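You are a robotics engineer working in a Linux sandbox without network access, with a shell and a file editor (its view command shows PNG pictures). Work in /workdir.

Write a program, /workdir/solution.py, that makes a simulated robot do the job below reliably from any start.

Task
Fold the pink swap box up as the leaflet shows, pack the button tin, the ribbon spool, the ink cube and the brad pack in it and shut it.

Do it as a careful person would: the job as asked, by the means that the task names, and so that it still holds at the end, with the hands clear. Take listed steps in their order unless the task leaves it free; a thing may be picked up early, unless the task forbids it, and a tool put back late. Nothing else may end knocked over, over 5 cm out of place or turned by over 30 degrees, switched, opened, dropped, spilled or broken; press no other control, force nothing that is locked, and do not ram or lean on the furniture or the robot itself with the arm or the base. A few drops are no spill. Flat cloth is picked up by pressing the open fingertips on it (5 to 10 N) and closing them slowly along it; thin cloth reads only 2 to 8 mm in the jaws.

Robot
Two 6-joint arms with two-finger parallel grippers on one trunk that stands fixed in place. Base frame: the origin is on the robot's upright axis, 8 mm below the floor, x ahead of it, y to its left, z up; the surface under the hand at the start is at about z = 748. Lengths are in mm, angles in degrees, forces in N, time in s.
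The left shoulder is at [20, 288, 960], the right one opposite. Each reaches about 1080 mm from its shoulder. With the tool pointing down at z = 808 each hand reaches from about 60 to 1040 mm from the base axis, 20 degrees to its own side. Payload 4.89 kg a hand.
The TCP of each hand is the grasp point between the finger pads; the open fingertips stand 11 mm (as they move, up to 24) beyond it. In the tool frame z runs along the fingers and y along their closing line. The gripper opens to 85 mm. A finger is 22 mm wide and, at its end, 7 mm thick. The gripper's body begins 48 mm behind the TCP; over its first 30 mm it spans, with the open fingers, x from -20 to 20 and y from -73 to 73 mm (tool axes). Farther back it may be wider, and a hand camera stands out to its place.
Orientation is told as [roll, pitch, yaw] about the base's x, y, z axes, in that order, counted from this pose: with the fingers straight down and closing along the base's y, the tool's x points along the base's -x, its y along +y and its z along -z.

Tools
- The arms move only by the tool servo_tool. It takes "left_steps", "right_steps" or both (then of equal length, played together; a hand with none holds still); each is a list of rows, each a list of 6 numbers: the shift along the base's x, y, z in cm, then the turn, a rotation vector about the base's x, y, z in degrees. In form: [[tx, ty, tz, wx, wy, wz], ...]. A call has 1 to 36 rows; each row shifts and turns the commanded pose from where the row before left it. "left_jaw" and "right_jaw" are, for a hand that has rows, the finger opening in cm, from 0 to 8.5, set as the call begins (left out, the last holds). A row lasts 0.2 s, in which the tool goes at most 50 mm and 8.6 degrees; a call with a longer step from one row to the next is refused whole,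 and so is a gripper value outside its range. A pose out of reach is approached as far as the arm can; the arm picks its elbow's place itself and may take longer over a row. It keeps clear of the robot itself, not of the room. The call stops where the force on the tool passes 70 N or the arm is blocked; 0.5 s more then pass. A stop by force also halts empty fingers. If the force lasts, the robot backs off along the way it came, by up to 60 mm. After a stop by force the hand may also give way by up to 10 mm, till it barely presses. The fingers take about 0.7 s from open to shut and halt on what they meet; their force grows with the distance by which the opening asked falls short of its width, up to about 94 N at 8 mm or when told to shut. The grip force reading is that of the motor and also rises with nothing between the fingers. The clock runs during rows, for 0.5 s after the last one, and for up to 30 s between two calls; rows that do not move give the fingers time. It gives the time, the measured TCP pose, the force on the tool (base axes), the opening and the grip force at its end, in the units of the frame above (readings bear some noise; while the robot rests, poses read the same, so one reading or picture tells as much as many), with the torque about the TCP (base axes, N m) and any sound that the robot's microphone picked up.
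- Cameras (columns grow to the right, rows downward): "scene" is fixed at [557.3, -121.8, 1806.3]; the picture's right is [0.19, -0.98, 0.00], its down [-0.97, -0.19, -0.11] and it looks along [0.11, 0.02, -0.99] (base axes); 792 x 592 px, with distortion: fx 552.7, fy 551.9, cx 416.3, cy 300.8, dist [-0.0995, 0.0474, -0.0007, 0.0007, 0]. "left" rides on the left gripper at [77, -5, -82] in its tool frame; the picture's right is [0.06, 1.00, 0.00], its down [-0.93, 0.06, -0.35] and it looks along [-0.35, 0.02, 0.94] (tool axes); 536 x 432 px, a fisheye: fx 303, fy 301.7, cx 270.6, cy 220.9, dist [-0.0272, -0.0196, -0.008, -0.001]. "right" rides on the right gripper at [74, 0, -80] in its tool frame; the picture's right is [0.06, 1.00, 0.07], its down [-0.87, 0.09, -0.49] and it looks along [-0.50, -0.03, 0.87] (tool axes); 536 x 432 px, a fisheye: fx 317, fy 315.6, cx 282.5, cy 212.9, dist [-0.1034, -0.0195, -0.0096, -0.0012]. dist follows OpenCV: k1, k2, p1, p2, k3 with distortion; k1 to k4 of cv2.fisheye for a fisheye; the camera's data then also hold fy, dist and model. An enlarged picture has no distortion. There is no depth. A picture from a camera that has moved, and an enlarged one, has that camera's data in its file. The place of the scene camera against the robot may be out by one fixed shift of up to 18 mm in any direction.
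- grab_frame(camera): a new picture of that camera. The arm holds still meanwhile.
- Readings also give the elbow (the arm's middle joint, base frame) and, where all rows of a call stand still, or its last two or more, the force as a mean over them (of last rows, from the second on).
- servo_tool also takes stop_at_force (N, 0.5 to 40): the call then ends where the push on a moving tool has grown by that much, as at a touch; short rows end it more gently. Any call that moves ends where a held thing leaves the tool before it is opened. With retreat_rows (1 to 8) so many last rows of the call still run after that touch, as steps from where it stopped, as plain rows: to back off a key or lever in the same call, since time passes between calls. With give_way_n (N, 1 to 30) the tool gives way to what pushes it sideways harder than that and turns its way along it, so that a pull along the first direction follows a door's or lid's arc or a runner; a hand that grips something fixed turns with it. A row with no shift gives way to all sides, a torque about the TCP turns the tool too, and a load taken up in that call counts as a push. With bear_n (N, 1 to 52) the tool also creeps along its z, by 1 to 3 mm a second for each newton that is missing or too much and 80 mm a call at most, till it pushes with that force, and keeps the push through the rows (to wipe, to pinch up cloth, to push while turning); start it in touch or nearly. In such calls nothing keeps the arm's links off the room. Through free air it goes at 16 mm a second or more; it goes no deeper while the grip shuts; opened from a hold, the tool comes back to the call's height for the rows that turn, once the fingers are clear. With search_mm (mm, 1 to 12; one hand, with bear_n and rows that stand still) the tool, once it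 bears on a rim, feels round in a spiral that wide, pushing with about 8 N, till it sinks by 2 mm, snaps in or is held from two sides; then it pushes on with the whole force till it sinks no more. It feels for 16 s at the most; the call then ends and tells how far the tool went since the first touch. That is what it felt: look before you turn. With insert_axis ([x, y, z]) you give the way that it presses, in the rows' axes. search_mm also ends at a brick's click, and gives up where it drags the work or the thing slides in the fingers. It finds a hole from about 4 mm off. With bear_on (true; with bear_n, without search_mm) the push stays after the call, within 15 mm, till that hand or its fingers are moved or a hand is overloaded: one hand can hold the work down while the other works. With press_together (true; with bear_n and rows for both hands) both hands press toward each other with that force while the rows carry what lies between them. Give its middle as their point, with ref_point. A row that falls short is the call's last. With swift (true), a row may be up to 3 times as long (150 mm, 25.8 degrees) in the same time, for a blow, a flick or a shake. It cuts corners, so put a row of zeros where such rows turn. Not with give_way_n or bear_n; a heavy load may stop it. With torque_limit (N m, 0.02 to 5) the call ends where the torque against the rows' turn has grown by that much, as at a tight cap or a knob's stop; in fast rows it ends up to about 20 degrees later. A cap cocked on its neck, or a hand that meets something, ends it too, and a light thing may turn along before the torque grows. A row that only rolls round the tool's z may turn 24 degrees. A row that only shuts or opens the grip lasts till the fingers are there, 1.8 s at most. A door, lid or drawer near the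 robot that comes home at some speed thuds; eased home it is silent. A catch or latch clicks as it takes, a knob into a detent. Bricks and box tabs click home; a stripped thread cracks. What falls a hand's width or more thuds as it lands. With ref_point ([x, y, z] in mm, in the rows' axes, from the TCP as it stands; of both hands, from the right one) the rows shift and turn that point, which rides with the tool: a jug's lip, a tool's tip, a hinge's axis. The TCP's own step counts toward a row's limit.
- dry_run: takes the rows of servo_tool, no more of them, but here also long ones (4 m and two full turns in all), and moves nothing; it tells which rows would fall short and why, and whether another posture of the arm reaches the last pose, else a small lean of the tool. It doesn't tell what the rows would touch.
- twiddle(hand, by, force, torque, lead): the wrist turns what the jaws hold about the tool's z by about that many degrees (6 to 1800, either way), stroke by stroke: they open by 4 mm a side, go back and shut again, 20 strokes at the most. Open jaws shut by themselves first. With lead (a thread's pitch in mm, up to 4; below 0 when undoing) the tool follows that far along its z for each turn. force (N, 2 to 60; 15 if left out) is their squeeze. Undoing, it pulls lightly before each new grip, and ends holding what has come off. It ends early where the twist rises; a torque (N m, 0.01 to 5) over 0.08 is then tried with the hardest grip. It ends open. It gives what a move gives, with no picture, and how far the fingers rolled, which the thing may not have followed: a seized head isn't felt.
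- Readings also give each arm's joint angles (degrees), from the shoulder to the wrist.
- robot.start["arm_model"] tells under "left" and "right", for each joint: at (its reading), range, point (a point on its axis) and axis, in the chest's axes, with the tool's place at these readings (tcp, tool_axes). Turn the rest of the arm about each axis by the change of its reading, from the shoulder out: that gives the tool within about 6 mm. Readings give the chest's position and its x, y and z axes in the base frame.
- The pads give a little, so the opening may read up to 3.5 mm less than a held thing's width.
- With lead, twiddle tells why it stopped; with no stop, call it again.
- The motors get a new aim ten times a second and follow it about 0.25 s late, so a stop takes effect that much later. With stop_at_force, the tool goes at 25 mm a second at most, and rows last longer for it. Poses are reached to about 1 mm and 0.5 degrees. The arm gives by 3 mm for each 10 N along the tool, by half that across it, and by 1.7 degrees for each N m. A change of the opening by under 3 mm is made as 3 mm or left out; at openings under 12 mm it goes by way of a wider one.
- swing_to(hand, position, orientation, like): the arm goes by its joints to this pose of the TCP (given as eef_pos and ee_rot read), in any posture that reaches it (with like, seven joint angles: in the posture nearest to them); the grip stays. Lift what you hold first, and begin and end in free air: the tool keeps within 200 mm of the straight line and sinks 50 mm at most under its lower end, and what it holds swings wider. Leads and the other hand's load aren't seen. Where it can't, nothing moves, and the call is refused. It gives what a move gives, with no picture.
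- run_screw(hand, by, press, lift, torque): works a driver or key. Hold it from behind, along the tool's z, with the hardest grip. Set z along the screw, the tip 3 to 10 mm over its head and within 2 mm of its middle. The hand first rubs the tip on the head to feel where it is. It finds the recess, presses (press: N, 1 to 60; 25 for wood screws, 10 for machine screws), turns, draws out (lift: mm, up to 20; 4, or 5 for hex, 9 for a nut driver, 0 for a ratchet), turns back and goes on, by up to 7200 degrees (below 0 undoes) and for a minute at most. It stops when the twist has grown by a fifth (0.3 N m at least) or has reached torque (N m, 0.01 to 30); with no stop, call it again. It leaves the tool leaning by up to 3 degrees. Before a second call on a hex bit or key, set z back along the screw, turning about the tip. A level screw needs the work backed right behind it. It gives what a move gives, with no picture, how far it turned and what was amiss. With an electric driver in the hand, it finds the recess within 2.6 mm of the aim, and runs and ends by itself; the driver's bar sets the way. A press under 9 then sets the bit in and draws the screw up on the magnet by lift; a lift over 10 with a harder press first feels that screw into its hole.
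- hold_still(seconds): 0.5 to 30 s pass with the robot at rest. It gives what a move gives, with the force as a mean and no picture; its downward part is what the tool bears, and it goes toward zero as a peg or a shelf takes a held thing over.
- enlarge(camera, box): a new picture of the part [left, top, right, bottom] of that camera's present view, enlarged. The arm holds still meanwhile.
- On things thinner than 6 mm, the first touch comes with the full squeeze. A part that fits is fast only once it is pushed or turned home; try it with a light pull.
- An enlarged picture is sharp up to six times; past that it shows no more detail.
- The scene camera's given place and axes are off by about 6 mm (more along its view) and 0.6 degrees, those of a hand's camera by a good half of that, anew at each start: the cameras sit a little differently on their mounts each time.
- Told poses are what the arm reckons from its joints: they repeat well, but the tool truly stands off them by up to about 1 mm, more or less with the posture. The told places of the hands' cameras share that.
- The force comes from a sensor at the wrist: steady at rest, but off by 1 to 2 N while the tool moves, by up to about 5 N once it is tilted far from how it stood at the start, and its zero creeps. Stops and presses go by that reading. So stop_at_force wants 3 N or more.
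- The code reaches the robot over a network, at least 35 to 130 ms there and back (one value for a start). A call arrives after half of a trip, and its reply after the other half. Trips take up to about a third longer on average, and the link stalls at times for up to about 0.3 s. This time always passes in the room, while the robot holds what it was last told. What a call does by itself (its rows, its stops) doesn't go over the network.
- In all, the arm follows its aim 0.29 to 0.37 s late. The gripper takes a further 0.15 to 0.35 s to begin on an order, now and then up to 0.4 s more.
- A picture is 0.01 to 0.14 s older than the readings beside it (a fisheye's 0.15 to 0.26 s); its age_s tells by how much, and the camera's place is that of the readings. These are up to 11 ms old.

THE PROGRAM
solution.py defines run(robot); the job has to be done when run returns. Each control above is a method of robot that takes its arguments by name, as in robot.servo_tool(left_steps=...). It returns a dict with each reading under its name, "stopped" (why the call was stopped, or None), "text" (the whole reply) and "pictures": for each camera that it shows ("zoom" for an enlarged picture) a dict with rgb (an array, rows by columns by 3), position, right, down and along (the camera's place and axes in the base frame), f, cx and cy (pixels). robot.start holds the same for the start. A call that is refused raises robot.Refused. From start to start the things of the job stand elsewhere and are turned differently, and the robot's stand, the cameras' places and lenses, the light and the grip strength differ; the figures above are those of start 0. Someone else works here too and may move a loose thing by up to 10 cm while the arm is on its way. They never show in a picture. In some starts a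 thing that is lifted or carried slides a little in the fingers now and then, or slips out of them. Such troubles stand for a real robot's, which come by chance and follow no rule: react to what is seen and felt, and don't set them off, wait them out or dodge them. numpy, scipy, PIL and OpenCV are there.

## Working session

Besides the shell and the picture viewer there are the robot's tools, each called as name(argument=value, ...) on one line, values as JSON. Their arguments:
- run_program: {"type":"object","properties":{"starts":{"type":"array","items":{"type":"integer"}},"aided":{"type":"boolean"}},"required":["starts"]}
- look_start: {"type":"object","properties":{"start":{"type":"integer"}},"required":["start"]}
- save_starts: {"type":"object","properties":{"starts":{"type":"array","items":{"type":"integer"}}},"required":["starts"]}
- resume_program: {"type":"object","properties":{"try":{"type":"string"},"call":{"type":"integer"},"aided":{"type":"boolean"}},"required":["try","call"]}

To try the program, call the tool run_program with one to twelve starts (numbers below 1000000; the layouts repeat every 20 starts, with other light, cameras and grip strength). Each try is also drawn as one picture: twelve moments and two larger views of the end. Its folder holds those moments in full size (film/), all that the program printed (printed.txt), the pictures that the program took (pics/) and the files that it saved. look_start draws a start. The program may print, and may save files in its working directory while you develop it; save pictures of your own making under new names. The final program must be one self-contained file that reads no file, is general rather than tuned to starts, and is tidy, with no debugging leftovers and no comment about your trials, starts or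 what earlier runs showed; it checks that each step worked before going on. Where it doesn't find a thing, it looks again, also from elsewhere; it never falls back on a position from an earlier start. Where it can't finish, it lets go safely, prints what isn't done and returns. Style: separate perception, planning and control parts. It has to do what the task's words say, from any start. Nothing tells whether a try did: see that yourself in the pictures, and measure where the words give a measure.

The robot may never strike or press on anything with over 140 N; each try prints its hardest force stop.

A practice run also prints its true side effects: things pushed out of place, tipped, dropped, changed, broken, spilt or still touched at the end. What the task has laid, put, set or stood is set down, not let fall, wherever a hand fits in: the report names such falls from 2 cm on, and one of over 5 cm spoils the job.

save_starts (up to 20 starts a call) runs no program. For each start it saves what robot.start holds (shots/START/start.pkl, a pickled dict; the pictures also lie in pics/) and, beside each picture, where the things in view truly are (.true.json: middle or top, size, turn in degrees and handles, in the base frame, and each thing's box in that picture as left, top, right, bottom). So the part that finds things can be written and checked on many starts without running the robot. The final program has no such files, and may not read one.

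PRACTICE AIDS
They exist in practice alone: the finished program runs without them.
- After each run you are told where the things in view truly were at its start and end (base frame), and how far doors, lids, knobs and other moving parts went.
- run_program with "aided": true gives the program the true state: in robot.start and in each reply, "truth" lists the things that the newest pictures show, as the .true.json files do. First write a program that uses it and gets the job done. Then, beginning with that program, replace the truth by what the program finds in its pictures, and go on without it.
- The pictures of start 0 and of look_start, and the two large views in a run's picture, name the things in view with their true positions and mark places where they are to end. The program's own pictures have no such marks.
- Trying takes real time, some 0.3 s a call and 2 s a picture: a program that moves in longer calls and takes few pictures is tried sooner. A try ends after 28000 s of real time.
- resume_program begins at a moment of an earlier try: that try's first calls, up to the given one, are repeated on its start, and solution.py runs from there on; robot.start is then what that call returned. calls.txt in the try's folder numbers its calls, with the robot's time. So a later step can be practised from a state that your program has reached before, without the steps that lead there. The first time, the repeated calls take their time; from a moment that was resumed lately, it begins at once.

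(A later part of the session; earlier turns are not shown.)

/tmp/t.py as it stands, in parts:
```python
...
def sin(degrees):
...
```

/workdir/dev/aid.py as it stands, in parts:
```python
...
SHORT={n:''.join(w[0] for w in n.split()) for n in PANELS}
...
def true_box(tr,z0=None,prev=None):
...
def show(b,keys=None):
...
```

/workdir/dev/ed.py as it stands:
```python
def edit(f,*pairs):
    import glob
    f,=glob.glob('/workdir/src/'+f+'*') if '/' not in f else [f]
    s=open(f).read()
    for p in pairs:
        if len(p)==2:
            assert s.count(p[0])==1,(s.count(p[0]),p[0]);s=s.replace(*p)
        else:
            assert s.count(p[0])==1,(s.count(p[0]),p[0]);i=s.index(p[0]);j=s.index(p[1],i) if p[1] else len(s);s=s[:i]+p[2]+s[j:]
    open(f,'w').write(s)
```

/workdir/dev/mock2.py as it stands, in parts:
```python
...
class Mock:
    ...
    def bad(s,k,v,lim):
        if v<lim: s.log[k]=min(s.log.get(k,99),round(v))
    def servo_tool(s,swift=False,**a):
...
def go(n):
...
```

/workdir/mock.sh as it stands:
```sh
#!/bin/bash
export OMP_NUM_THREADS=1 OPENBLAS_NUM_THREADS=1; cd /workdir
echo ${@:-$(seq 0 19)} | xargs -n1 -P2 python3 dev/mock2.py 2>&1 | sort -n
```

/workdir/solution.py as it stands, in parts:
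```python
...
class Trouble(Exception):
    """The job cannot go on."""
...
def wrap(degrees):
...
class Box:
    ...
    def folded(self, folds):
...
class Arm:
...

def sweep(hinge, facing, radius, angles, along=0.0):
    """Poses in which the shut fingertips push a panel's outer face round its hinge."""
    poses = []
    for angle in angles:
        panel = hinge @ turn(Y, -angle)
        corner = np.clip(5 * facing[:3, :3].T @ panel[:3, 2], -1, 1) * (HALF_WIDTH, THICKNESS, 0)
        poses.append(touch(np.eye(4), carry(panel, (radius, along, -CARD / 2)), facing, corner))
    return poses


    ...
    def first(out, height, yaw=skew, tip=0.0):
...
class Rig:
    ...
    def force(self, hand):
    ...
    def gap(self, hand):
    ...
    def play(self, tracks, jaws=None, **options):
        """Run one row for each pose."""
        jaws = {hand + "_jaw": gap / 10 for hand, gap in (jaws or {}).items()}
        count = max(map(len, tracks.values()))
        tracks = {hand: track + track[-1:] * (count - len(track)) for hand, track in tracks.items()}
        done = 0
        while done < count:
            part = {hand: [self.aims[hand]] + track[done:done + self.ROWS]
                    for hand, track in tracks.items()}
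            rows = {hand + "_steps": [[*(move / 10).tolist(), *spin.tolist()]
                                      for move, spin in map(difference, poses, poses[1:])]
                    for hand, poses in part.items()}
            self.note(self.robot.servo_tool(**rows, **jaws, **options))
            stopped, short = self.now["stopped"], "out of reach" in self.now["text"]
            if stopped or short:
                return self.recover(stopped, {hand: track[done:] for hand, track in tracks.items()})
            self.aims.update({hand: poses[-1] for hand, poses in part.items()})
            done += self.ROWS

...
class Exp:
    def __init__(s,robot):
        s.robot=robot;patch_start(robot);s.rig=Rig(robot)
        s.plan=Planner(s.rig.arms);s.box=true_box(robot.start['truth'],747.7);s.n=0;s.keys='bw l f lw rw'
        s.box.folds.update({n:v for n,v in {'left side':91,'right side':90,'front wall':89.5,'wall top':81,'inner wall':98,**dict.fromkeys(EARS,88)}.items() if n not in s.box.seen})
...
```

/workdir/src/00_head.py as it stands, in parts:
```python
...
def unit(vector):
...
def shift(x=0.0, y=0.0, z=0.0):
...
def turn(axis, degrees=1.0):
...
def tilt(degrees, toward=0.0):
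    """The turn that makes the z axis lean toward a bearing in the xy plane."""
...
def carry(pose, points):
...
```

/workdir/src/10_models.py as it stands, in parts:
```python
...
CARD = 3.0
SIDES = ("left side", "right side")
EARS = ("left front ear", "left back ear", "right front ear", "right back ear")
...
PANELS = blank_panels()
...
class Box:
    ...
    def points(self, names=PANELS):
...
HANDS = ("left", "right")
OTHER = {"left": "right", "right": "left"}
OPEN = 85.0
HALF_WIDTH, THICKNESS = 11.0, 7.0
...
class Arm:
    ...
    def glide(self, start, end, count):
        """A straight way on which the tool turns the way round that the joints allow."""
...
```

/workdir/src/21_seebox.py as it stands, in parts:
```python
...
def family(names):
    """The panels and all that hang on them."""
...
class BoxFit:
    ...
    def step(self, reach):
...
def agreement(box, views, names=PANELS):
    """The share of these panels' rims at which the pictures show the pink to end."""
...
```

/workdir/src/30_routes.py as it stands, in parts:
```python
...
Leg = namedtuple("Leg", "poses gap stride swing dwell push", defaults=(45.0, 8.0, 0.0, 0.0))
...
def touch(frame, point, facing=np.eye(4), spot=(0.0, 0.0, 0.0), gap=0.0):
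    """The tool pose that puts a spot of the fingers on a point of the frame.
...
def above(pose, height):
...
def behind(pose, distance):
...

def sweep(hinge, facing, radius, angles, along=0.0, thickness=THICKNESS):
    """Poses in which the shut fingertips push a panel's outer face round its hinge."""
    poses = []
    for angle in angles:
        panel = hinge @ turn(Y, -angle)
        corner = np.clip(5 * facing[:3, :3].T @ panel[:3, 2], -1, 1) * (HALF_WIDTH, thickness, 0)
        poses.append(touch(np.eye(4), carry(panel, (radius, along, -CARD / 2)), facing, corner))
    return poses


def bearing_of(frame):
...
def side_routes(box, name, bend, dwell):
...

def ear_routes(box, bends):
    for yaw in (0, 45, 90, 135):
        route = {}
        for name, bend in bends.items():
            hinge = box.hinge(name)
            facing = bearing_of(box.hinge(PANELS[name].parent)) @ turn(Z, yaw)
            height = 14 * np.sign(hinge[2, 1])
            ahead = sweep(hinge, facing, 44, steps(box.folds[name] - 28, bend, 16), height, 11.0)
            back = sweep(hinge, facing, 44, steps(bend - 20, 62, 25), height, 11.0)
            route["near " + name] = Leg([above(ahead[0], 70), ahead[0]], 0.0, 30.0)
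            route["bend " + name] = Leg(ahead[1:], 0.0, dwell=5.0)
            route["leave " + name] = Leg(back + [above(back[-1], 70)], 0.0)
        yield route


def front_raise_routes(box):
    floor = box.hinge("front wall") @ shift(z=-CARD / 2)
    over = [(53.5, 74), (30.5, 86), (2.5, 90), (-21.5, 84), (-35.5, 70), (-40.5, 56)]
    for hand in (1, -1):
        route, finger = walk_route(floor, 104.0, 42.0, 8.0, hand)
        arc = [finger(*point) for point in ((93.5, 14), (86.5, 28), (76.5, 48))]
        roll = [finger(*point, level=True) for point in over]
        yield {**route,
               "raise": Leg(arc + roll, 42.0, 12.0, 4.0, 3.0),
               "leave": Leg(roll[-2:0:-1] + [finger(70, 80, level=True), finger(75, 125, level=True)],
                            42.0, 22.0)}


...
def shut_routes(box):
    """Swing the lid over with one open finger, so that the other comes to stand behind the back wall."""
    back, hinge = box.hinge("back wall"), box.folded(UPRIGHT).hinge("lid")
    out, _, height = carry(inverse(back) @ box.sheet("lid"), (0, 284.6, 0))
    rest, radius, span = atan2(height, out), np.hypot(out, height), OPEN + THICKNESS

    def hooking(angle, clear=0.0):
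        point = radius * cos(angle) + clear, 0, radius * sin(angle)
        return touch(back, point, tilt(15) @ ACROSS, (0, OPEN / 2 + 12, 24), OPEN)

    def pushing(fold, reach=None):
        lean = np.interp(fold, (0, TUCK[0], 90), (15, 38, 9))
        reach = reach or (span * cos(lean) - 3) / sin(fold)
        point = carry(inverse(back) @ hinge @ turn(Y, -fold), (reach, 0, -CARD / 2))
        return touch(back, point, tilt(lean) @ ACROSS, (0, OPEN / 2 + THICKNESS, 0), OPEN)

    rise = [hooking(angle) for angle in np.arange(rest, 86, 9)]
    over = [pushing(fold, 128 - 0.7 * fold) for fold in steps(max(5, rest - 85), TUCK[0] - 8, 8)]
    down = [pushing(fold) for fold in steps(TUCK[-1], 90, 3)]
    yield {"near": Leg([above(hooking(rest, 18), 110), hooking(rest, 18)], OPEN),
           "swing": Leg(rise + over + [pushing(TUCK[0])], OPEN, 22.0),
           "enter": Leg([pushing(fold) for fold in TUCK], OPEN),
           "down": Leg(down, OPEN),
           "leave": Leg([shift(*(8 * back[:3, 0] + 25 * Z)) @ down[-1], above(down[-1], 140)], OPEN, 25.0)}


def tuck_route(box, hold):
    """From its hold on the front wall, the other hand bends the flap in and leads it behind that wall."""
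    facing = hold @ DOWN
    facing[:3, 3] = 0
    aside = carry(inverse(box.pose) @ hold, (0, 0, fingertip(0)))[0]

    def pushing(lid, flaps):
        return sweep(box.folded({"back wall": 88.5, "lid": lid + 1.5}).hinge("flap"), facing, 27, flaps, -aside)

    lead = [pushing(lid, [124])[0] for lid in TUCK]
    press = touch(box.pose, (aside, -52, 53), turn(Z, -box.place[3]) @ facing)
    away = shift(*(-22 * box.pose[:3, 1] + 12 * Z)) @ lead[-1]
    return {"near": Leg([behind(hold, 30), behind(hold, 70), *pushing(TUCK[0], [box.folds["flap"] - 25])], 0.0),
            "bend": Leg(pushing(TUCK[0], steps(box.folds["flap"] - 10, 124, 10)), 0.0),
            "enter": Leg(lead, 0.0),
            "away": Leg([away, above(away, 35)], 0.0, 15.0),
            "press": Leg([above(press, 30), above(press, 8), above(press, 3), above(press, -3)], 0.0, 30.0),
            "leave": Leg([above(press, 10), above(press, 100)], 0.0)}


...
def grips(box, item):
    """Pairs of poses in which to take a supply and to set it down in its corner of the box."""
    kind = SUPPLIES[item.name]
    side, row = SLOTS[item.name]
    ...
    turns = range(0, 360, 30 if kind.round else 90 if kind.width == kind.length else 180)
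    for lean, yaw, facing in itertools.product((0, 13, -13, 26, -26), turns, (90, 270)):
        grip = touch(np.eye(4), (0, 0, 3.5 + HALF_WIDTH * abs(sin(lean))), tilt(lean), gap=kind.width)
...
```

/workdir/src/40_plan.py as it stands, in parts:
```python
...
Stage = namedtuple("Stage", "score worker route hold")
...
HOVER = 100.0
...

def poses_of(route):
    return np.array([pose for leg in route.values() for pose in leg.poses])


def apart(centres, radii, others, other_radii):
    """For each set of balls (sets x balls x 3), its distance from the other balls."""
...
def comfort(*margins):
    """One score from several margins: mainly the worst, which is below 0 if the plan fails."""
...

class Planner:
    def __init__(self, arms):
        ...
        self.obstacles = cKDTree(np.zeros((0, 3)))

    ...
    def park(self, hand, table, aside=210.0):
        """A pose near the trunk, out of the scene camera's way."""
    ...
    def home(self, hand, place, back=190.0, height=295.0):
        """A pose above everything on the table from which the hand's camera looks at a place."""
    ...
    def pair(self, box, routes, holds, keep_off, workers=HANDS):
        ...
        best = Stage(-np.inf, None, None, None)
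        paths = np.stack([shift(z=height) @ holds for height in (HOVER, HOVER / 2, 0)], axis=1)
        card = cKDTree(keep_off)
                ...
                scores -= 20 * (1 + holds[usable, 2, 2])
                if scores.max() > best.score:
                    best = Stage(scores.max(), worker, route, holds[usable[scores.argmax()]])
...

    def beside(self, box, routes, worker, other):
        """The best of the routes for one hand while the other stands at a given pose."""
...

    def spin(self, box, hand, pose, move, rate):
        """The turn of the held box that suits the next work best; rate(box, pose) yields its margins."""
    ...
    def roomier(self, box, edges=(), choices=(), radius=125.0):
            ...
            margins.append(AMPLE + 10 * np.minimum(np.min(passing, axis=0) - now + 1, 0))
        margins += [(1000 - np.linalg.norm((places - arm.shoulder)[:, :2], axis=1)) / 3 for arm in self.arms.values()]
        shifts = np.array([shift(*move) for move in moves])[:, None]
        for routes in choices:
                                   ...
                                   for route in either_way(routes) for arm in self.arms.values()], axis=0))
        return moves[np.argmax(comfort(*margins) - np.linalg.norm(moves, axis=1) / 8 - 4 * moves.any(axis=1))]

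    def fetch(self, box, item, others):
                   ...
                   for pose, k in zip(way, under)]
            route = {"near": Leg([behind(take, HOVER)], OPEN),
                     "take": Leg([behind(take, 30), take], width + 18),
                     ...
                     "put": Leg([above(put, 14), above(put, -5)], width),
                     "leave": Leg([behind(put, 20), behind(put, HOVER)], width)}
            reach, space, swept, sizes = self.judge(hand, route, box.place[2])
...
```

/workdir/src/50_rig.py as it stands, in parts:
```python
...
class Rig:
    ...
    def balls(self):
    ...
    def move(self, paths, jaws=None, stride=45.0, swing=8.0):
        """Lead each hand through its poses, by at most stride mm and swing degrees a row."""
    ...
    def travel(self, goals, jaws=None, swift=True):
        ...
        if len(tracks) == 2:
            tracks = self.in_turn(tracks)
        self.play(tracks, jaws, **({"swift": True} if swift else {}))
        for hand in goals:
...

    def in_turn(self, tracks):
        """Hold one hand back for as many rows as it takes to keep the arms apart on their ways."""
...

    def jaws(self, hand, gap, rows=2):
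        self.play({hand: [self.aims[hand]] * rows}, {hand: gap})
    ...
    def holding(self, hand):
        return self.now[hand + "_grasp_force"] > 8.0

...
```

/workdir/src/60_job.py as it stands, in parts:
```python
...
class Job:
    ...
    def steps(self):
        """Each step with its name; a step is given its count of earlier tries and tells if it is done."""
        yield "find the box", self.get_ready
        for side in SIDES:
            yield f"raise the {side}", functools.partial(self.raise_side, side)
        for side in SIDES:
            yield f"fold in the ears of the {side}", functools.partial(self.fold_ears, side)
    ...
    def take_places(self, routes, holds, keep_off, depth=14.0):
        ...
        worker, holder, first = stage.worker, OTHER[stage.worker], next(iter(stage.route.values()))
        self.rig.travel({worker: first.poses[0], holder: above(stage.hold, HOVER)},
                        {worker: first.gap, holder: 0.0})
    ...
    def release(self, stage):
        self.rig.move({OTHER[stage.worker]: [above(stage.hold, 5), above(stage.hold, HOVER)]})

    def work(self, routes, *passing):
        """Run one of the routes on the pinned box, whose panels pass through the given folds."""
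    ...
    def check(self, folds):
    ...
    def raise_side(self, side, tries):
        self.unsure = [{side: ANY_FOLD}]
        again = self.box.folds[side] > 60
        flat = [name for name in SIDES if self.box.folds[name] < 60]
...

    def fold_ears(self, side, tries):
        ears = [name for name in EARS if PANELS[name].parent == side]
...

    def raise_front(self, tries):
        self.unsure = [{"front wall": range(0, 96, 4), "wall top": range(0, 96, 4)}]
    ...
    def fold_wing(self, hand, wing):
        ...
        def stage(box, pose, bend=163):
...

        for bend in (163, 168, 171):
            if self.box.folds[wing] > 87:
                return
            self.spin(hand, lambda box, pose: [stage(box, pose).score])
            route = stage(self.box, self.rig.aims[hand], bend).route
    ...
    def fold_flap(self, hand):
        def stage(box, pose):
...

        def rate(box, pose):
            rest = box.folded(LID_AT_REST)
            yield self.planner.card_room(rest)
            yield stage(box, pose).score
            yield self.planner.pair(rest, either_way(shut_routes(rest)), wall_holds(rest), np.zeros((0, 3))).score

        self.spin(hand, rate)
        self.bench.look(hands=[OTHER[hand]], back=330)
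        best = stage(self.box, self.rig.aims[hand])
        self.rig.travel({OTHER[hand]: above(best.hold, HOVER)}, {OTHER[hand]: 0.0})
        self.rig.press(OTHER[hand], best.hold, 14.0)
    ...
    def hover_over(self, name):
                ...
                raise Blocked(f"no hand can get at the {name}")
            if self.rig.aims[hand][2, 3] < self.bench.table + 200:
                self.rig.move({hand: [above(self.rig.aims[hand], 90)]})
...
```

```bash
cd /workdir && grep -n -A22 'def ear' runs/022_start0/solution.py | cut -c1-200 | head -40; grep -i 'ear\|fe=' runs/022_start0/printed.txt | cut -c1-200 | head -14
```

```text
114:def ears(b,F,Rr,h,dwell,keys):
115-  hx=91.5
116-  def rep(t): print(t,(F.R.T@b.f(h)),ang(b.r['truth'],keys),end=' | ')
117-  for s,dw in zip((1,-1),dwell):
118:    def ear(a,r=40,z=22,gap=0):
119-        a=np.radians(a);d=np.array([-np.sin(a),np.cos(a)]);n=np.array([np.cos(a),np.sin(a)])
120-        return F.pose([*(np.array([hx,78.3])+r*d+n*(1.5+gap+max(abs(n[0])*11+abs(n[1])*6,abs(n[0])*7+abs(n[1])*12)))*[1,s],z],Rr)
121-    b.by(h,[0,0,50],jaw={h:0})
122-    b.go({h:[ear(-30,z=70),ear(-30),ear(0)]+[ear(x) for x in range(0,61,15)]})
123-    for d in dw:
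124-        b.go({h:[ear(x) for x in range(60,136,15)]});rep('in')
125-        if d: b.r=b.robot.hold_still(seconds=d);b.n+=1;rep(d)
126-        b.go({h:[ear(x) for x in range(135,29,-15)]});rep('rel');print()
127-def tipl(g): return float(np.interp(g,[0,20,40,60,75,85],[23.7,23.9,22.2,18.8,14.8,11]))
128-def up(b,z): b.go({k:[(b.cmd[k][0]*[1,1,0]+[0,0,Z0+z],b.cmd[k][1])] for k in OTHER})
129-def lift(b,F,h,cam,hx,R,hold,L,keys,angs=((20,10),(30,20),(45,35),(60,45))):
130-    o=OTHER[h];sg=1 if cam==180 else -1;Rr=lean(0,0,cam)
131-    A=(11*sg,33.5*sg,18.8);Bf=(11*sg,-33.5*sg,18.8)
132-    def rep(t): print(t,(F.R.T@b.f(h)),ang(b.r['truth'],keys),end=' | ')
133-    def at(a,yaw,roll,off,r=R-4,dz=0,tilt=0): return F.pose([hx+r*np.cos(np.radians(a)),off[1]*sg+vo,z0+dz+r*np.sin(np.radians(a))],rot([0,0,1],yaw)@rot([1,0,0],roll)@lean(0,tilt,cam),off)
134-    z0=0;vo=12 if R<200 else 0
135-    b.go({o:[F.pose([*hold,90],L),F.pose([*hold,12],L)],h:[at(0,5,0,A,R+6,90),at(0,5,0,A,R+6,5)]},jaw={o:0,h:60})
136-    b.by(o,[0,0,-20],step=3,stop_at_force=4)
137-    b.by(h,[0,0,-20],step=2,stop_at_force=4);z0=F.local(b.pose(h),A)[2]-0.2
138-    b.cmd[o]=b.pose(o);b.by(o,F.R@[-2,0,-12],step=5)
139-    a0=np.degrees(8/R)
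140-    b.go({h:[at(0,5,0,A)]},step=4);rep(0)
--
315:def ears(b,F,Rr,h,keys,top=148):
316-  hx=91.5
317-  def rep(t): print(t,(F.R.T@b.f(h)),ang(b.r['truth'],keys),end=' | ')
318-  for s in (1,-1):
319:    def ear(a,r=40,z=15,gap=0):
320-        a=np.radians(a);d=np.array([-np.sin(a),np.cos(a)]);n=np.array([np.cos(a),np.sin(a)])
321-        return F.pose([*(np.array([hx,78.3])+r*d+n*(1.5+gap+max(abs(n[0])*11+abs(n[1])*6,abs(n[0])*7+abs(n[1])*12)))*[1,s],z],Rr)
322-    b.by(h,[0,0,55],jaw={h:0})
323-    b.go({h:[ear(-65,z=70),ear(-65)]+[ear(x) for x in range(-45,1,15)]});rep(0)
324-    b.go({h:[ear(x) for x in range(15,46,15)]});rep(45)
325-    b.go({h:[ear(x) for x in [*range(60,136,15),top]]});rep('in')
326-    b.r=b.robot.hold_still(seconds=5);b.n+=1;rep(5)
0 [ 0.3 -0.8 -0.1] rs=95.5 rbe=-2.4 | 45 [2.9 0.1 0.8] rs=92.9 rbe=41.9 | in [-0.7  0.5 -0.4] rs=89.4 rbe=148.3 rfe=-42.3 | 5 [-0.6  0.3 -0.3] rs=88.7 rbe=148 rfe=-42.3 | rel [ 0.2 -0.2  0.4] rs=88.3 
0 [ 0.8 -0.3 -0.1] rs=90.2 rbe=86.3 rfe=-1 | 45 [ 1.5 -0.7 -0.4] rs=92 rbe=86.3 rfe=42.9 | in [-0.5 -0.8 -0.1] rs=89 rbe=86.3 rfe=148.2 | 5 [-0.2 -0.9 -0.5] rs=88.9 rbe=86.3 rfe=148.1 | rel [ 0.3 -0. 
0 [0.3 0.5 0.6] ls=92.2 lbe=-37.9 lfe=-2.8 | 45 [3.  0.9 1.2] ls=93 lbe=-37.9 lfe=39.3 | in [-0.6  1.3  0. ] ls=88.1 lbe=-37.9 lfe=148.6 | 5 [-0.7  0.8  0.4] ls=87.7 lbe=-37.9 lfe=148 | rel [-0.2  0.2
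0 [0.4 0.4 0.3] ls=89 lbe=-2 lfe=86.2 | 45 [ 0.9 -0.1 -0.1] ls=91.9 lbe=43.5 lfe=86.2 | in [-1.  -0.3  0.1] ls=88.6 lbe=149.8 lfe=86.2 | 5 [-1.   0.   0.1] ls=87.7 lbe=149.7 lfe=86.2 | rel [-0.5  0.7 
(175, 14) [14.5  0.3  2.4] fw=1.6 wt=10.6 iw=10.4 rs=88.2 ls=92 rfe=86.3 lfe=86.2 42.5 0.0 48
(168, 28) [ 9.9 -0.5  3.1] fw=0.8 wt=25.7 iw=15.4 rs=88.2 ls=92 rfe=86.3 lfe=86.2 42.5 0.1 49
(158, 48) [ 3.9 -0.1  0.8] fw=11.4 wt=31.4 iw=15.4 rs=88.2 ls=91.8 rfe=86.3 lfe=86.6 42.5 0.0 50
(135, 74) [ 2.7 -0.5  0. ] fw=29.2 wt=36.4 iw=13.4 rs=88.2 ls=92 rfe=86.3 lfe=88 42.5 0.3 51
(112, 86) [ 2.6 -0.6  0.7] fw=46.9 wt=34.6 iw=12 rs=88.2 ls=92 rfe=86.3 lfe=88.4 42.5 0.5 52
(84, 90) [2.3 0.3 2. ] fw=65.7 wt=34.8 iw=11.8 rs=88.2 ls=92 rfe=87.4 lfe=88.9 42.5 0.2 53
(60, 84) [1.9 0.6 3.5] fw=81.7 wt=36.9 iw=12.3 rs=88.2 ls=92 rfe=88.9 lfe=89.2 42.5 0.6 54
(46, 70) [ 2.8 -0.6  3.8] fw=90 wt=48.9 iw=13.7 rs=88.2 ls=92 rfe=89.6 lfe=89.6 42.5 0.4 55
(41, 56) [ 1.7 -0.9  4.4] fw=90 wt=70.6 iw=13.9 rs=88.4 ls=92 rfe=89.6 lfe=89.6 42.5 0.6 56
3 [1.9 0.5 3.8] fw=89.9 wt=71.3 iw=13.9 rs=88.4 ls=92 rfe=89.6 lfe=89.6 42.5 0.6 57
```

```bash
cd /workdir && python3 - <<'E'
exec(open('dev/ed.py').read())
edit('30',
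(', along=0.0, thickness=THICKNESS):','):'),('* (HALF_WIDTH, thickness, 0)','* (HALF_WIDTH, THICKNESS, 0)'),
('def sweep(hinge, facing, radius, angles):','def sweep(hinge, facing, radius, angles, along=0.0):'),
('def ear_routes','def front_raise','''def ear_routes(box, bends):
    """Sweep upright ears round with the flank of the shut fingers."""
    def pushing(hinge, facing, angle):
        ear = hinge @ turn(Y, -angle)
        flank = 12.5 + 36 * max(facing[:3, 2] @ ear[:3, 2], 0)
        return touch(np.eye(4), carry(ear, (42, 14 * np.sign(hinge[2, 1]), -CARD / 2 - flank)), facing)

    leans = [tilt(0)] + [tilt(14, toward) for toward in (0, 60, -60, 180)]
    for lean, yaw in itertools.product(leans, (0, 90)):
        route = {}
        for name, bend in bends.items():
            hinge, facing = box.hinge(name), bearing_of(box.hinge(PANELS[name].parent)) @ lean @ turn(Z, yaw)
            ahead = [pushing(hinge, facing, angle) for angle in steps(box.folds[name] - 28, bend, 16)]
            back = [pushing(hinge, facing, angle) for angle in steps(bend - 20, 62, 25)]
            route["near " + name] = Leg([above(ahead[0], 70), ahead[0]], 0.0, 30.0)
            route["bend " + name] = Leg(ahead[1:], 0.0, dwell=5.0)
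            route["leave " + name] = Leg(back + [above(back[-1], 70)], 0.0)
        yield route


'''))
edit('40',("                if scores.max() > best.score:","                if scores.max() > best.score + 2:"))
edit('60',("        self.unsure = [{side: ANY_FOLD}]\n","        self.unsure = [{side: ANY_FOLD}] + [{name: range(-60, 40, 2)} for name in family([side])[1:]]\n"))
s=open('dev/mock2.py').read()
s=s.replace("        if v<lim: s.log","        if v<lim and os.environ.get('V'):\n            import traceback;print('  ',k,round(v),[f.name for f in traceback.extract_stack()][2:-3],[(s.rig.aims[h][:3,3]-s.job.box.place[:3]).round() for h in HANDS],s.job.box.place.round())\n        if v<lim: s.log")
open('dev/mock2.py','w').write(s)
E
V=1 ./mock.sh 4 8 13 14 17 18 19| sed 's/ calls.*//;s/'"'"'//g'
```

```text
   arms -3 [shape_lid, fold_wing, follow, move] [array([-169., -163.,  189.]), array([-79.,  44., 206.])] [722. 179. 732.  61.]
   arms -9 [shape_lid, fold_flap, follow, move] [array([-4.,  6., 29.]), array([ 103., -170.,  185.])] [722. 179. 732. 211.]
   arms 4 [shape_lid, fold_wing, follow, move] [array([-168.,  -63.,  155.]), array([-79.,  44., 206.])] [722. 179. 732.  61.]
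   armsT -12 [shape_lid, fold_flap, travel] [array([  1.,  15., 128.]), array([-90.,   6., 206.])] [566. -97. 751.  86.]
   armsT -12 [shape_lid, go, travel] [array([-195.,  271.,  295.]), array([ 86., -29., 206.])] [566. -97. 751. 251.]
   armsT -13 [shut, check, look, go, travel] [array([-112.,  162.,  295.]), array([-131., -147.,  295.])] [611. -54. 738. 234.]
   armsT -14 [fold_ears, work, g, take_places, travel] [array([  57., -159.,  110.]), array([-32., -35., 128.])] [633. 302. 730. 330.]
   armsT -29 [fold_ears, check, look, go, travel] [array([-160.,  114.,  295.]), array([-108., -164.,  295.])] [718. 171. 732. 151.]
   armsT -60 [shape_lid, fold_wing, travel] [array([-207., -135.,  193.]), array([-79.,  44., 206.])] [722. 179. 732.  61.]
   armsT -70 [shape_lid, fold_wing, look, go, travel] [array([-293.,  160.,  295.]), array([-79.,  44., 206.])] [722. 179. 732.  61.]
   armsT 0 [shut, check, look, go, travel] [array([-139.,  139.,  295.]), array([ -91., -174.,  295.])] [562. 128. 735. 317.]
   armsT 1 [shut, check, look, go, travel] [array([-175.,   90.,  295.]), array([ -79., -180.,  295.])] [628. 295. 730. 330.]
   cardT -13 [shape_lid, fold_flap, travel] [array([  1.,  15., 128.]), array([-90.,   6., 206.])] [566. -97. 751.  86.]
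   cardT -9 [shape_lid, fold_flap, travel] [array([-89., -14., 206.]), array([ 31.,  33., 126.])] [476. 152. 748.  99.]
   ease -10 [pack, hover_over, go, travel] [array([-322.,  301.,  310.]), array([ 195., -402.,  221.])] [722. 179. 732. 211.]
   ease -11 [pack, hover_over, go, travel] [array([-322.,  301.,  310.]), array([ 172., -321.,  213.])] [722. 179. 732. 211.]
   ease -11 [shape_lid, fold_flap, follow, move] [array([-4.,  6., 29.]), array([ 103., -170.,  185.])] [722. 179. 732. 211.]
   ease -13 [pack, hover_over, move] [array([-322.,  301.,  310.]), array([ 39.,  -9., 210.])] [722. 179. 732. 211.]
   ease -15 [pack, hover_over, go, travel] [array([-322.,  301.,  310.]), array([ 123., -325.,  222.])] [722. 179. 732. 211.]
   ease -2 [shape_lid, fold_flap, follow, move] [array([-4.,  6., 29.]), array([  83., -138.,  256.])] [722. 179. 732. 211.]
   ease -2 [shape_lid, fold_flap, follow, move] [array([-4.,  6., 29.]), array([ 125., -206.,   94.])] [722. 179. 732. 211.]
   ease -2 [shape_lid, fold_flap, follow, move] [array([-4.,  6., 29.]), array([ 47., -77., 242.])] [722. 179. 732. 211.]
   ease -2 [shape_lid, fold_flap, follow, move] [array([-4.,  6., 29.]), array([ 47., -77., 242.])] [722. 179. 732. 211.]
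   ease -22 [pack, hover_over, move] [array([-322.,  301.,  310.]), array([ 61., -41., 218.])] [722. 179. 732. 211.]
   ease -3 [lock_front, work, follow, move] [array([31., 28., 29.]), array([-61., -42.,  57.])] [ 505. -180.  745.  304.]
   ease -3 [pack, hover_over, move] [array([-322.,  301.,  310.]), array([ 172., -321.,  123.])] [722. 179. 732. 211.]
   ease -4 [lock_front, work, follow, move] [array([31., 28., 29.]), array([-159., -109.,   84.])] [ 505. -180.  745.  304.]
4 l37 r35 l29 r25 r35 r32 l39 l26 S30 S-75 S15 Fr28 Fr29 Fr27 Fr29 l36 !13{armsT: 0} | t=389
8 D[-14  -5] l37 r35 l32 r31 l35 l32 D[  5 -14] r39 r26 S45 S-135 S-75 !8{armsT: -12, cardT: -13} Fr28 Fr29 Fr28 Fr29 l34 | t=400
13 l37 r35 l28 r31 l28 r31 l37 l26 S-135 S45 S-90 !8{cardT: -9} Fr27 Fr29 Fr27 Fr29 r35 | t=393
14 l37 r35 l32 r31 l7 r-10 !6{ease: -4} l38 l26 S-165 S135 S60 Fr24 Fr28 Fr23 Fr27 l26 | t=393
17 D[-29 -69] l37 l20 l14 l6 !4{armsT: -14} r35 r32 l39 l26 S-255 S120 S135 Fl24 Fl29 Fl27 Fl29 l36 !13{armsT: 1} | t=416
18 D[17 95] l24 l35 l0 !3{armsT: -29} l9 l35 l32 r39 r26 S-90 S0 S150 !8{armsT: -70, arms: -9, ease: -11} Fr-9 !9{ease: -11} Fr-9 !10{ease: -13} Fr27 !11{ease: -22} F--inf BLOCKED(pack the brad pack no hand can get at the brad pack) | t=362
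19 l37 r35 l29 r31 l35 l32 D[  -8 -117] r39 r26 S60 S-120 S60 Fr28 Fr29 Fr27 Fr28 r26 !13{armsT: -13} | t=401
```

```bash
cd /workdir && python3 - <<'E'
exec(open('dev/ed.py').read())
edit('30',
('''"leave": Leg([shift(*(8 * back[:3, 0] + 25 * Z)) @ down[-1], above(down[-1], 140)], OPEN, 25.0)}''',
 '''"leave": Leg([shift(*(out * back[:3, 0] + up * Z)) @ down[-1] for out, up in ((8, 25), (90, 130))],
                        OPEN, 30.0)}'''),
('above(press, 10), above(press, 100)]','above(press, 10), behind(press, 120)]'))
edit('40',
('def poses_of','''def hover(hold):
    return behind(above(hold, 15), HOVER)


def poses_of'''),
('np.stack([shift(z=height) @ holds for height in (HOVER, HOVER / 2, 0)], axis=1)','np.stack([hover(holds), (hover(holds) + holds) / 2, holds], axis=1)'),
('        margins += [(1000','        shifts =','''        spans = np.array([np.linalg.norm((places - arm.shoulder)[:, :2], axis=1) for arm in self.arms.values()])
        strain = np.abs(spans - np.clip(spans, 540, 780)).sum(axis=0)
'''),
('comfort(*margins) - np.linalg.norm(moves, axis=1) / 8','comfort(*margins) - strain / 3 - np.linalg.norm(moves, axis=1) / 8'),
('    def spin(self','''    def passage(self, box, hand, goal, other):
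        """The margin of a hand's way in to a goal, past the box and the other hand."""
        if goal is None:
            return -np.inf
        arm = self.arms[hand]
        centres, radii = arm.balls(arm.glide(self.home(hand, box.place, 330), goal, 12), 30.0)
        card = (cKDTree(box.points()).query(centres)[0] - radii).min()
        return 15 + 2 * min(card, apart(*self.arms[OTHER[hand]].balls([other], 0.0), centres, radii)[0])

    def spin(self'''))
edit('60',
('above(stage.hold, HOVER)},','hover(stage.hold)},'),('[above(stage.hold, 5), above(stage.hold, HOVER)]','[above(stage.hold, 8), hover(stage.hold)]'),
('above(best.hold, HOVER)','hover(best.hold)'),
('''        for bend in (163''','''        def rate(box, pose):
            best = stage(box, pose)
            yield best.score
            yield self.planner.passage(box, worker, best.route["near"].poses[0], pose)

        for bend in (163'''),
('self.spin(hand, lambda box, pose: [stage(box, pose).score])','self.spin(hand, rate)'),
('''            yield stage(box, pose).score
''','''            best = stage(box, pose)
            yield best.score
            yield self.planner.passage(box, OTHER[hand], hover(best.hold), pose)
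'''))
edit('40',('''        if goal is None:
            return -np.inf
''',''))
E
./mock.sh | sed 's/ calls.*//'
```

```text
0 l37 r35 l32 r31 r35 r32 l38 l37 S45 S-75 S30 Fr28 Fr29 Fr27 Fr29 l37 | t=388
1 l37 l18 l22 l25 r35 r32 l38 l37 S0 S-120 S75 Fr28 Fr29 Fr28 Fr28 l37 | t=390
2 l37 r35 l32 r25 r35 r32 l39 l37 S30 S-135 S90 Fr27 Fr29 Fr28 Fr28 l37 | t=392
3 l37 r35 l32 r32 r35 r32 D[-12 -46] l39 l37 S-165 S30 S-150 Fr27 Fr28 Fr28 Fr28 l29 | t=397
4 l37 r35 l29 r25 r35 r32 l39 l37 S30 S-75 S15 Fr28 Fr29 Fr27 Fr29 l37 | t=388
5 l37 r35 l32 r17 r31 r16 l39 l37 S30 S-45 S30 Fr28 Fr29 Fr27 Fr27 l37 | t=384
6 D[-14  -5] l37 r35 l32 r32 l35 l32 D[ 24 -24] r38 r37 S-15 S-60 S-75 Fr28 Fr29 Fr27 Fr28 r21 | t=403
7 l37 r35 l32 r25 r35 r32 l39 l37 S15 S-105 S90 Fr28 Fr29 Fr27 Fr29 l37 | t=388
8 D[-14  -5] l37 r35 l32 r31 l35 l31 D[  5 -14] r39 r37 S45 S-135 S-75 !8{cardT: 2} Fr28 Fr29 Fr28 Fr29 l27 | t=402
9 l37 l35 l31 r32 r35 l31 D[ 22 -72] l39 l37 S-135 S150 S0 Fr27 Fr29 Fr27 Fr28 l37 | t=403
10 l37 l35 l31 r32 r35 r32 D[-16 -58] l38 l37 S-135 S150 S0 Fr28 Fr29 Fr27 Fr29 l33 | t=404
11 l37 r34 l32 r32 l35 l26 r39 r37 S15 S-60 S45 Fr27 Fr28 Fr27 Fr24 r36 | t=393
12 l37 r35 l32 r32 l25 l31 D[ 56 -78] r38 r37 S-30 S-75 S0 Fr27 Fr29 Fr27 Fr29 r37 | t=396
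13 D[34 25] l37 r35 l31 r31 r31 l31 D[ 12 -17] l37 l37 S-135 S30 S135 Fr27 Fr29 Fr28 Fr28 l37 | t=403
14 D[ 5 33] l37 r35 l32 r31 r18 r-0 D[-21  -4] l38 l37 S45 S-45 S30 Fr24 Fr28 Fr23 Fr27 l32 | t=402
15 r37 l35 r32 l26 r35 r32 l39 l37 S0 S-90 S45 Fr28 Fr29 Fr28 Fr27 l37 | t=392
16 l37 l35 r32 l32 D[14 26] r35 r32 l18 l37 S-15 S285 S-285 Fr28 Fr29 Fr27 Fr27 l37 | t=413
17 D[-29 -69] l37 l20 l14 l9 !4{armsT: -30} r35 r32 l39 l37 S-255 S120 S135 Fl24 Fl29 Fl27 Fl29 l37 | t=414
18 D[  5 208] r37 l35 r21 l32 l35 l32 r37 r37 S105 S-60 S-30 Fr27 Fr29 Fr28 F--inf BLOCKED(pack the brad pack no hand can get at the brad pack) | t=358
19 l37 r35 l29 r31 l35 l32 D[  -8 -117] r39 r37 S60 S-120 S60 Fr28 Fr29 Fr27 Fr28 r26 | t=403
```

```bash
cd /workdir && python3 - <<'E'
exec(open('dev/ed.py').read())
edit('30',
('def ear_routes','def front_raise','''def ear_routes(box, name, bend):
    """Sweep an upright ear round with the flank of the shut fingers."""
    hinge, leans = box.hinge(name), [tilt(0)] + [tilt(14, toward) for toward in (0, 60, -60, 180)]

    def pushing(facing, angle):
        ear = hinge @ turn(Y, -angle)
        flank = 12.5 + 36 * max(facing[:3, 2] @ ear[:3, 2], 0)
        return touch(np.eye(4), carry(ear, (42, 14 * np.sign(hinge[2, 1]), -CARD / 2 - flank)), facing)

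    for lean, yaw in itertools.product(leans, (0, 90)):
        facing = bearing_of(box.hinge(PANELS[name].parent)) @ lean @ turn(Z, yaw)
        ahead = [pushing(facing, angle) for angle in steps(box.folds[name] - 20, bend, 16)]
        back = [pushing(facing, angle) for angle in steps(bend - 20, 68, 25)]
        yield {"near": Leg([above(ahead[0], 80), ahead[0]], 0.0, 30.0),
               "bend": Leg(ahead[1:], 0.0, dwell=5.0),
               "leave": Leg(back + [above(back[-1], 80)], 0.0)}


'''),
('    for lean, yaw, facing in',None,'''    for cant, lean, yaw, facing in itertools.product((0, 10, -10), (0, 13, -13, 26, -26), turns, (90, 270)):
        grip = touch(np.eye(4), (0, 0, 3.5 + HALF_WIDTH * abs(sin(lean))), tilt(lean), gap=kind.width)
        take = shift(*item.place) @ turn(Z, item.yaw + yaw) @ turn(X, cant) @ grip
        yield above(take, 30 * abs(sin(cant))), slot @ turn(Z, facing) @ grip


'''))
edit('40',
('class Planner:','''def stagger(arms, tracks):
    """The clearance between two moving arms, and by how many rows the right should lag for it."""
    (left, radii), (right, _) = (arms[hand].balls(tracks[hand], 60.0) for hand in HANDS)
    gaps = np.array([apart(right, radii, balls, radii) for balls in left])
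    rows = np.arange(-len(right), len(left) + len(right))

    def clearance(lag):
        passing = gaps[np.clip(rows, 0, len(left) - 1), np.clip(rows - lag, 0, len(right) - 1)]
        return min(passing.min(), 30) - abs(lag) / 10

    return max((clearance(lag), lag) for lag in range(-len(right), len(left) + 1))


class Planner:'''),
('''                if scores.max() > best.score + 2:
                    best = Stage(scores.max(), worker, route, holds[usable[scores.argmax()]])
''','''                if scores.max() > best.score + 2:
                    stage = Stage(scores.max(), worker, route, holds[usable[scores.argmax()]])
                    stage = stage._replace(score=min(stage.score, 10 + self.crossing(box, stage)))
                    best = max(best, stage, key=lambda option: option.score)
'''),
('    def beside(self','''    def crossing(self, box, stage):
        """The clearance between the arms on their ways from their lookouts to a stage and back."""
        clearances = []
        for pose in poses_of(stage.route)[[0, -1]]:
            goals = {stage.worker: pose, OTHER[stage.worker]: hover(stage.hold)}
            tracks = {hand: [self.home(hand, box.place)] for hand in HANDS}
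            for hand, track in tracks.items():
                track += self.arms[hand].glide(track[0], goals[hand], 7)
            clearances.append(stagger(self.arms, tracks)[0])
        return min(clearances)

    def beside(self'''),
('        spans = np','        shifts =','''        strain = 0.0
        for arm in self.arms.values():
            far = np.linalg.norm((places - arm.shoulder)[:, :2], axis=1)
            near = np.linalg.norm((zones + moves[:, None] - arm.shoulder)[..., :2], axis=-1).min(axis=1)
            strain += np.maximum(far - 780, 0) + np.maximum(390 - near, 0)
'''),
('''            route = {"near": Leg([behind(take, HOVER)], OPEN),''','''            high = shift(*(50 * unit(self.arms[hand].shoulder - take[:3, 3]) + 80 * Z))
            route = {"near": Leg([high @ behind(take, HOVER), behind(take, HOVER)], OPEN),'''),
('''behind(put, HOVER)], width)}''','''behind(put, HOVER), high @ behind(put, HOVER)], width)}'''))
edit('50',('    def in_turn','    def jaws',''),
('''            tracks = self.in_turn(tracks)
''','''            _, lag = stagger(self.arms, {hand: [self.aims[hand]] + tracks[hand] for hand in HANDS})
            tracks = {hand: [self.aims[hand]] * delay + tracks[hand] for hand, delay in zip(HANDS, (-lag, lag))}
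'''))
edit('60',
('''        for side in SIDES:
            yield f"fold in the ears of the {side}", functools.partial(self.fold_ears, side)
''','''        for ear in EARS:
            yield f"fold in the {ear}", functools.partial(self.fold_ear, ear)
        for side in SIDES:
            yield f"square the {side}", functools.partial(self.square_side, side)
'''),
('    def fold_ears','    def raise_front','''    def fold_ear(self, ear, tries):
        self.unsure = [{ear: ANY_FOLD}]
        bend = 150 + 8 * (self.box.folds[ear] > 60)
        self.work(ear_routes(self.box, ear, bend), *({ear: fold} for fold in (90, 120, 150)))
        return self.check({ear: 86.0})[ear] >= 80

    def square_side(self, side, tries):
        self.unsure = []
        if self.box.folds[side] < 89:
            self.work(side_routes(self.box, side, 99, 3.0))
            self.check({side: 90.0})
        return self.box.folds[side] > 86.5

'''),
('            if self.rig.aims[hand][2, 3] < self.bench.table + 200','            seen =','''            self.bench.go({hand: route["near"].poses[0],
                           OTHER[hand]: self.planner.park(OTHER[hand], self.bench.table, 480)})
            self.rig.move({hand: route["near"].poses[1:] * 2})
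'''))
E
./mock.sh 1 5 14 16 17 18 19| sed 's/ calls.*//'
```

```text
1 l37 l18 r37 l37 r37 l37 r35 r32 l38 l37 S0 S-120 S75 Fr28 Fr29 Fr28 Fr28 l37 | t=394
5 l37 r35 l37 l39 r16 l37 D[16 29] r35 r26 l39 l37 S30 S-45 S15 Fr27 Fr29 Fr27 Fr27 l37 | t=398
14 l37 r35 l39 l38 r37 r37 D[-16  83] r31 r14 D[ -1 -54] l38 l37 S45 S-45 S30 Fr24 Fr28 Fr25 Fr27 l37 | t=417
16 l37 l35 r39 l37 l38 l37 D[14 26] r35 r32 D[ 52 -62] l38 l37 S-15 S150 S-135 Fr28 Fr29 Fr28 Fr27 l37 | t=423
17 D[-29 -69] l37 l20 r37 l37 r37 l39 r35 r32 l39 l37 S-255 S120 S135 Fl25 Fl29 Fl27 Fl29 l37 | t=423
18 D[  5 208] r37 l35 l37 r37 l37 l37 l35 l32 r37 r37 S105 S-60 S-30 Fr27 Fr29 Fr28 Fr21 r37 | t=413
19 l37 r35 l37 r37 l38 r37 l35 l32 D[  -8 -117] r39 r37 S60 S-120 S60 Fr28 Fr29 Fr27 Fr28 r26 | t=417
```

```bash
cd /workdir && cat > dev/wrap.py <<'E'

LOG=open('log.txt','w',buffering=1);_run=run;STATE={'truth':{},'n':0}
def log(*a,**k): print(*a,file=LOG,**k)
def dump(kind,views,**k):
    STATE['n']+=1
    vs=[dict(camera=v.camera,picture=dict(v.picture,rgb=cv2.imencode('.png',v.picture['rgb'])[1]),balls=v.balls,pink=v.pink) for v in views]
    pickle.dump(dict(views=vs,mounts={c:m.copy() for c,m in views[0].mounts.items()},truth=dict(STATE['truth']),**k),open('%03d_%s.pkl'%(STATE['n'],kind),'wb'))
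class Spy:
    def __init__(s,r): s.r=r;s.start=r.start;s.Refused=r.Refused;s.calls=0
    def __getattr__(s,n):
        def f(**a):
            r=getattr(s.r,n)(**a);s.calls+=1
            if n in('servo_tool','hold_still'): STATE['truth']={}
            STATE['truth'].update({t['name']:t for t in r.get('truth',[])})
            if r.get('stopped') and not 'stop_at_force' in a or 'out of reach' in r['text']: log('\n  STOP@%d'%s.calls,r['stopped'],r['text'][:200].replace('\n',' '))
            return r
        return f
def fshow(b,t=None):
    return ' '.join('%s=%.0f'%(SHORT[n],v)+('(%+.0f)'%(v-t.seen[n]) if t and n in t.seen and abs(v-t.seen[n])>1.5 else '') for n,v in b.folds.items() if abs(v)>1.5 or t and abs(t.seen.get(n,0))>1.5)
def tbox(b): return true_box(list(STATE['truth'].values()),None,b) if STATE['truth'] else None
_track=track_box
def track_box(box,views,scans=()):
    dump('look',views,place=box.place,folds=box.folds,scans=scans);f=_track(box,views,scans);t=tbox(box)
    log('\n  L%d'%STATE['n'],f and (f.place if not t else np.r_[(f.place-t.place)[:3],wrap(f.place[3]-t.place[3])]),f and '%.2f'%agreement(f,views),f and fshow(f,t))
    if FIX and t and (not f or max([abs(f.folds[n]-v) for n,v in t.seen.items() if n not in FRONT[1:]]+[0])>4):
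        log('  FIX');f=(f or t).folded(t.seen)
    return f
_find=find_item
def find_item(view,name,centre,half):
    dump('item',[view],name=name,centre=centre,half=half);i=_find(view,name,centre,half);t=STATE['truth'].get(name)
    log(' I%d'%STATE['n'],name[:3],i and (np.r_[(i.place-t['centre'])[:2],(i.yaw-t['yaw']+45)%90-45][:3-SUPPLIES[name].round] if t else i.place[:2]),end='');return i
def spy(cls,name,after):
    f=getattr(cls,name)
    def g(s,*a,**k):
        try: r=f(s,*a,**k)
        except Blocked as e: after(s,'!',*a);raise
        after(s,r,*a);return r
    setattr(cls,name,g)
spy(Rig,'feel',lambda s,r,h,way,un,p:log(' feel %.1fmm %.1fN'%(r@way if r is not '!' else 0,(un-s.force(h))@way),end=''))
spy(Rig,'press',lambda s,r,h,p,d:log(' press %s %.0fN'%(h[0],s.force(h)[2]),end=''))
spy(Rig,'lower',lambda s,r,h,p,f:log(' lower',r,'%.1fmm'%(s.pose(h)-p)[2,3],end=''))
spy(Rig,'holding',lambda s,r,h:log(' g%.1f/%.0fN'%(s.gap(h),s.now[h+'_grasp_force']),end=''))
spy(Bench,'glance',lambda s,r,h:log(' glance',r if r is '!' else (r@s.box.pose-s.box.pose)[:2,3],end=''))
spy(Job,'drag',lambda s,r,m:log(' drag',m[:2],r if r is '!' else '%.1f'%r,end=''))
spy(Planner,'spin',lambda s,r,b,h,p,m,_:log(' spin',r,m[:2],end=''))
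def _follow(s,r,h,route,*n):
    t=tbox(STATE['job'].box);log(' %s:%s'%(h[0],'+'.join(n)),(STATE['job'].box.pose[:3,:3].T@s.force(h)).round().astype(int),show(t,'bw l f lw rw').split(']')[1] if t and n else '',s.heard.replace('heard',''),end='');s.heard=''
spy(Rig,'follow',_follow)
def _wait(s,r,t):
    b=STATE['job'].box;t=tbox(b);log(' dwell',*['%.0fN'%np.linalg.norm(s.force(h)) for h in HANDS],*['%s=%.0f'%(SHORT[n],v) for n,v in (t.seen if t else {}).items() if abs(v-b.folds[n])>3],end='')
spy(Rig,'wait',_wait)
_attempt=Job.attempt
def attempt(s,step):
    STATE['job']=s
    def st(k):
        nm=getattr(step,'func',step).__name__;log('\n#',nm,*getattr(step,'args',()),k or '','t=%.0f c%d'%(s.rig.now['t'],s.rig.robot.calls),s.rig.heard,end='');s.rig.heard=''
        if not k:
            e=s.bench.eyes;pickle.dump(dict(place=s.box.place,folds=s.box.folds,leaflet=s.bench.leaflet,items=[tuple(i) for i in s.bench.items.values()],mounts=e.mounts,pinks=e.pinks,first={c:dict(v.picture,rgb=v.picture['rgb'].shape) for c,v in e.first.items()},poses=e.first_poses,outlines=s.planner.outlines,ground=s.planner.ground,step=STATE.setdefault('step',0)),open('state_%d.pkl'%s.rig.robot.calls,'wb'));STATE['step']+=1
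        if nm==UNTIL: raise Trouble('enough')
        try: return step(k)
        except Blocked as e: log(' BLOCKED',e);raise
    return _attempt(s,st)
Job.attempt=attempt
def run(robot):
    t=time.time()
    try: _run(Spy(robot))
    except Exception:
        import traceback;print(traceback.format_exc()[-900:])
    log('\nreal',time.time()-t)
E
sed -i "s/ r is not '!' / not isinstance(r,str) /;s/r is '!'/isinstance(r,str)/g" dev/wrap.py
cat > mk.sh <<'E'
#!/bin/bash
# mk.sh            -> clean solution ; mk.sh dev [FIX] [UNTIL] -> with logging
cd /workdir; cat src/*.py > solution.py
if [ "$1" = dev ]; then cat dev/aid.py dev/wrap.py >> solution.py; echo "FIX=${2:-0};UNTIL='$3'" >> solution.py; fi
python3 -m py_compile solution.py
E
cat > p.sh <<'E'
#!/bin/bash
d=$(ls -d /workdir/runs/*_start$1 | sort -V | tail -1); echo $d; grep -v '^ *$' $d/log.txt | sed 's/  */ /g;s/\[ /[/g' | cut -c1-400
E
./mk.sh dev 1
```

```text
(no output)
```

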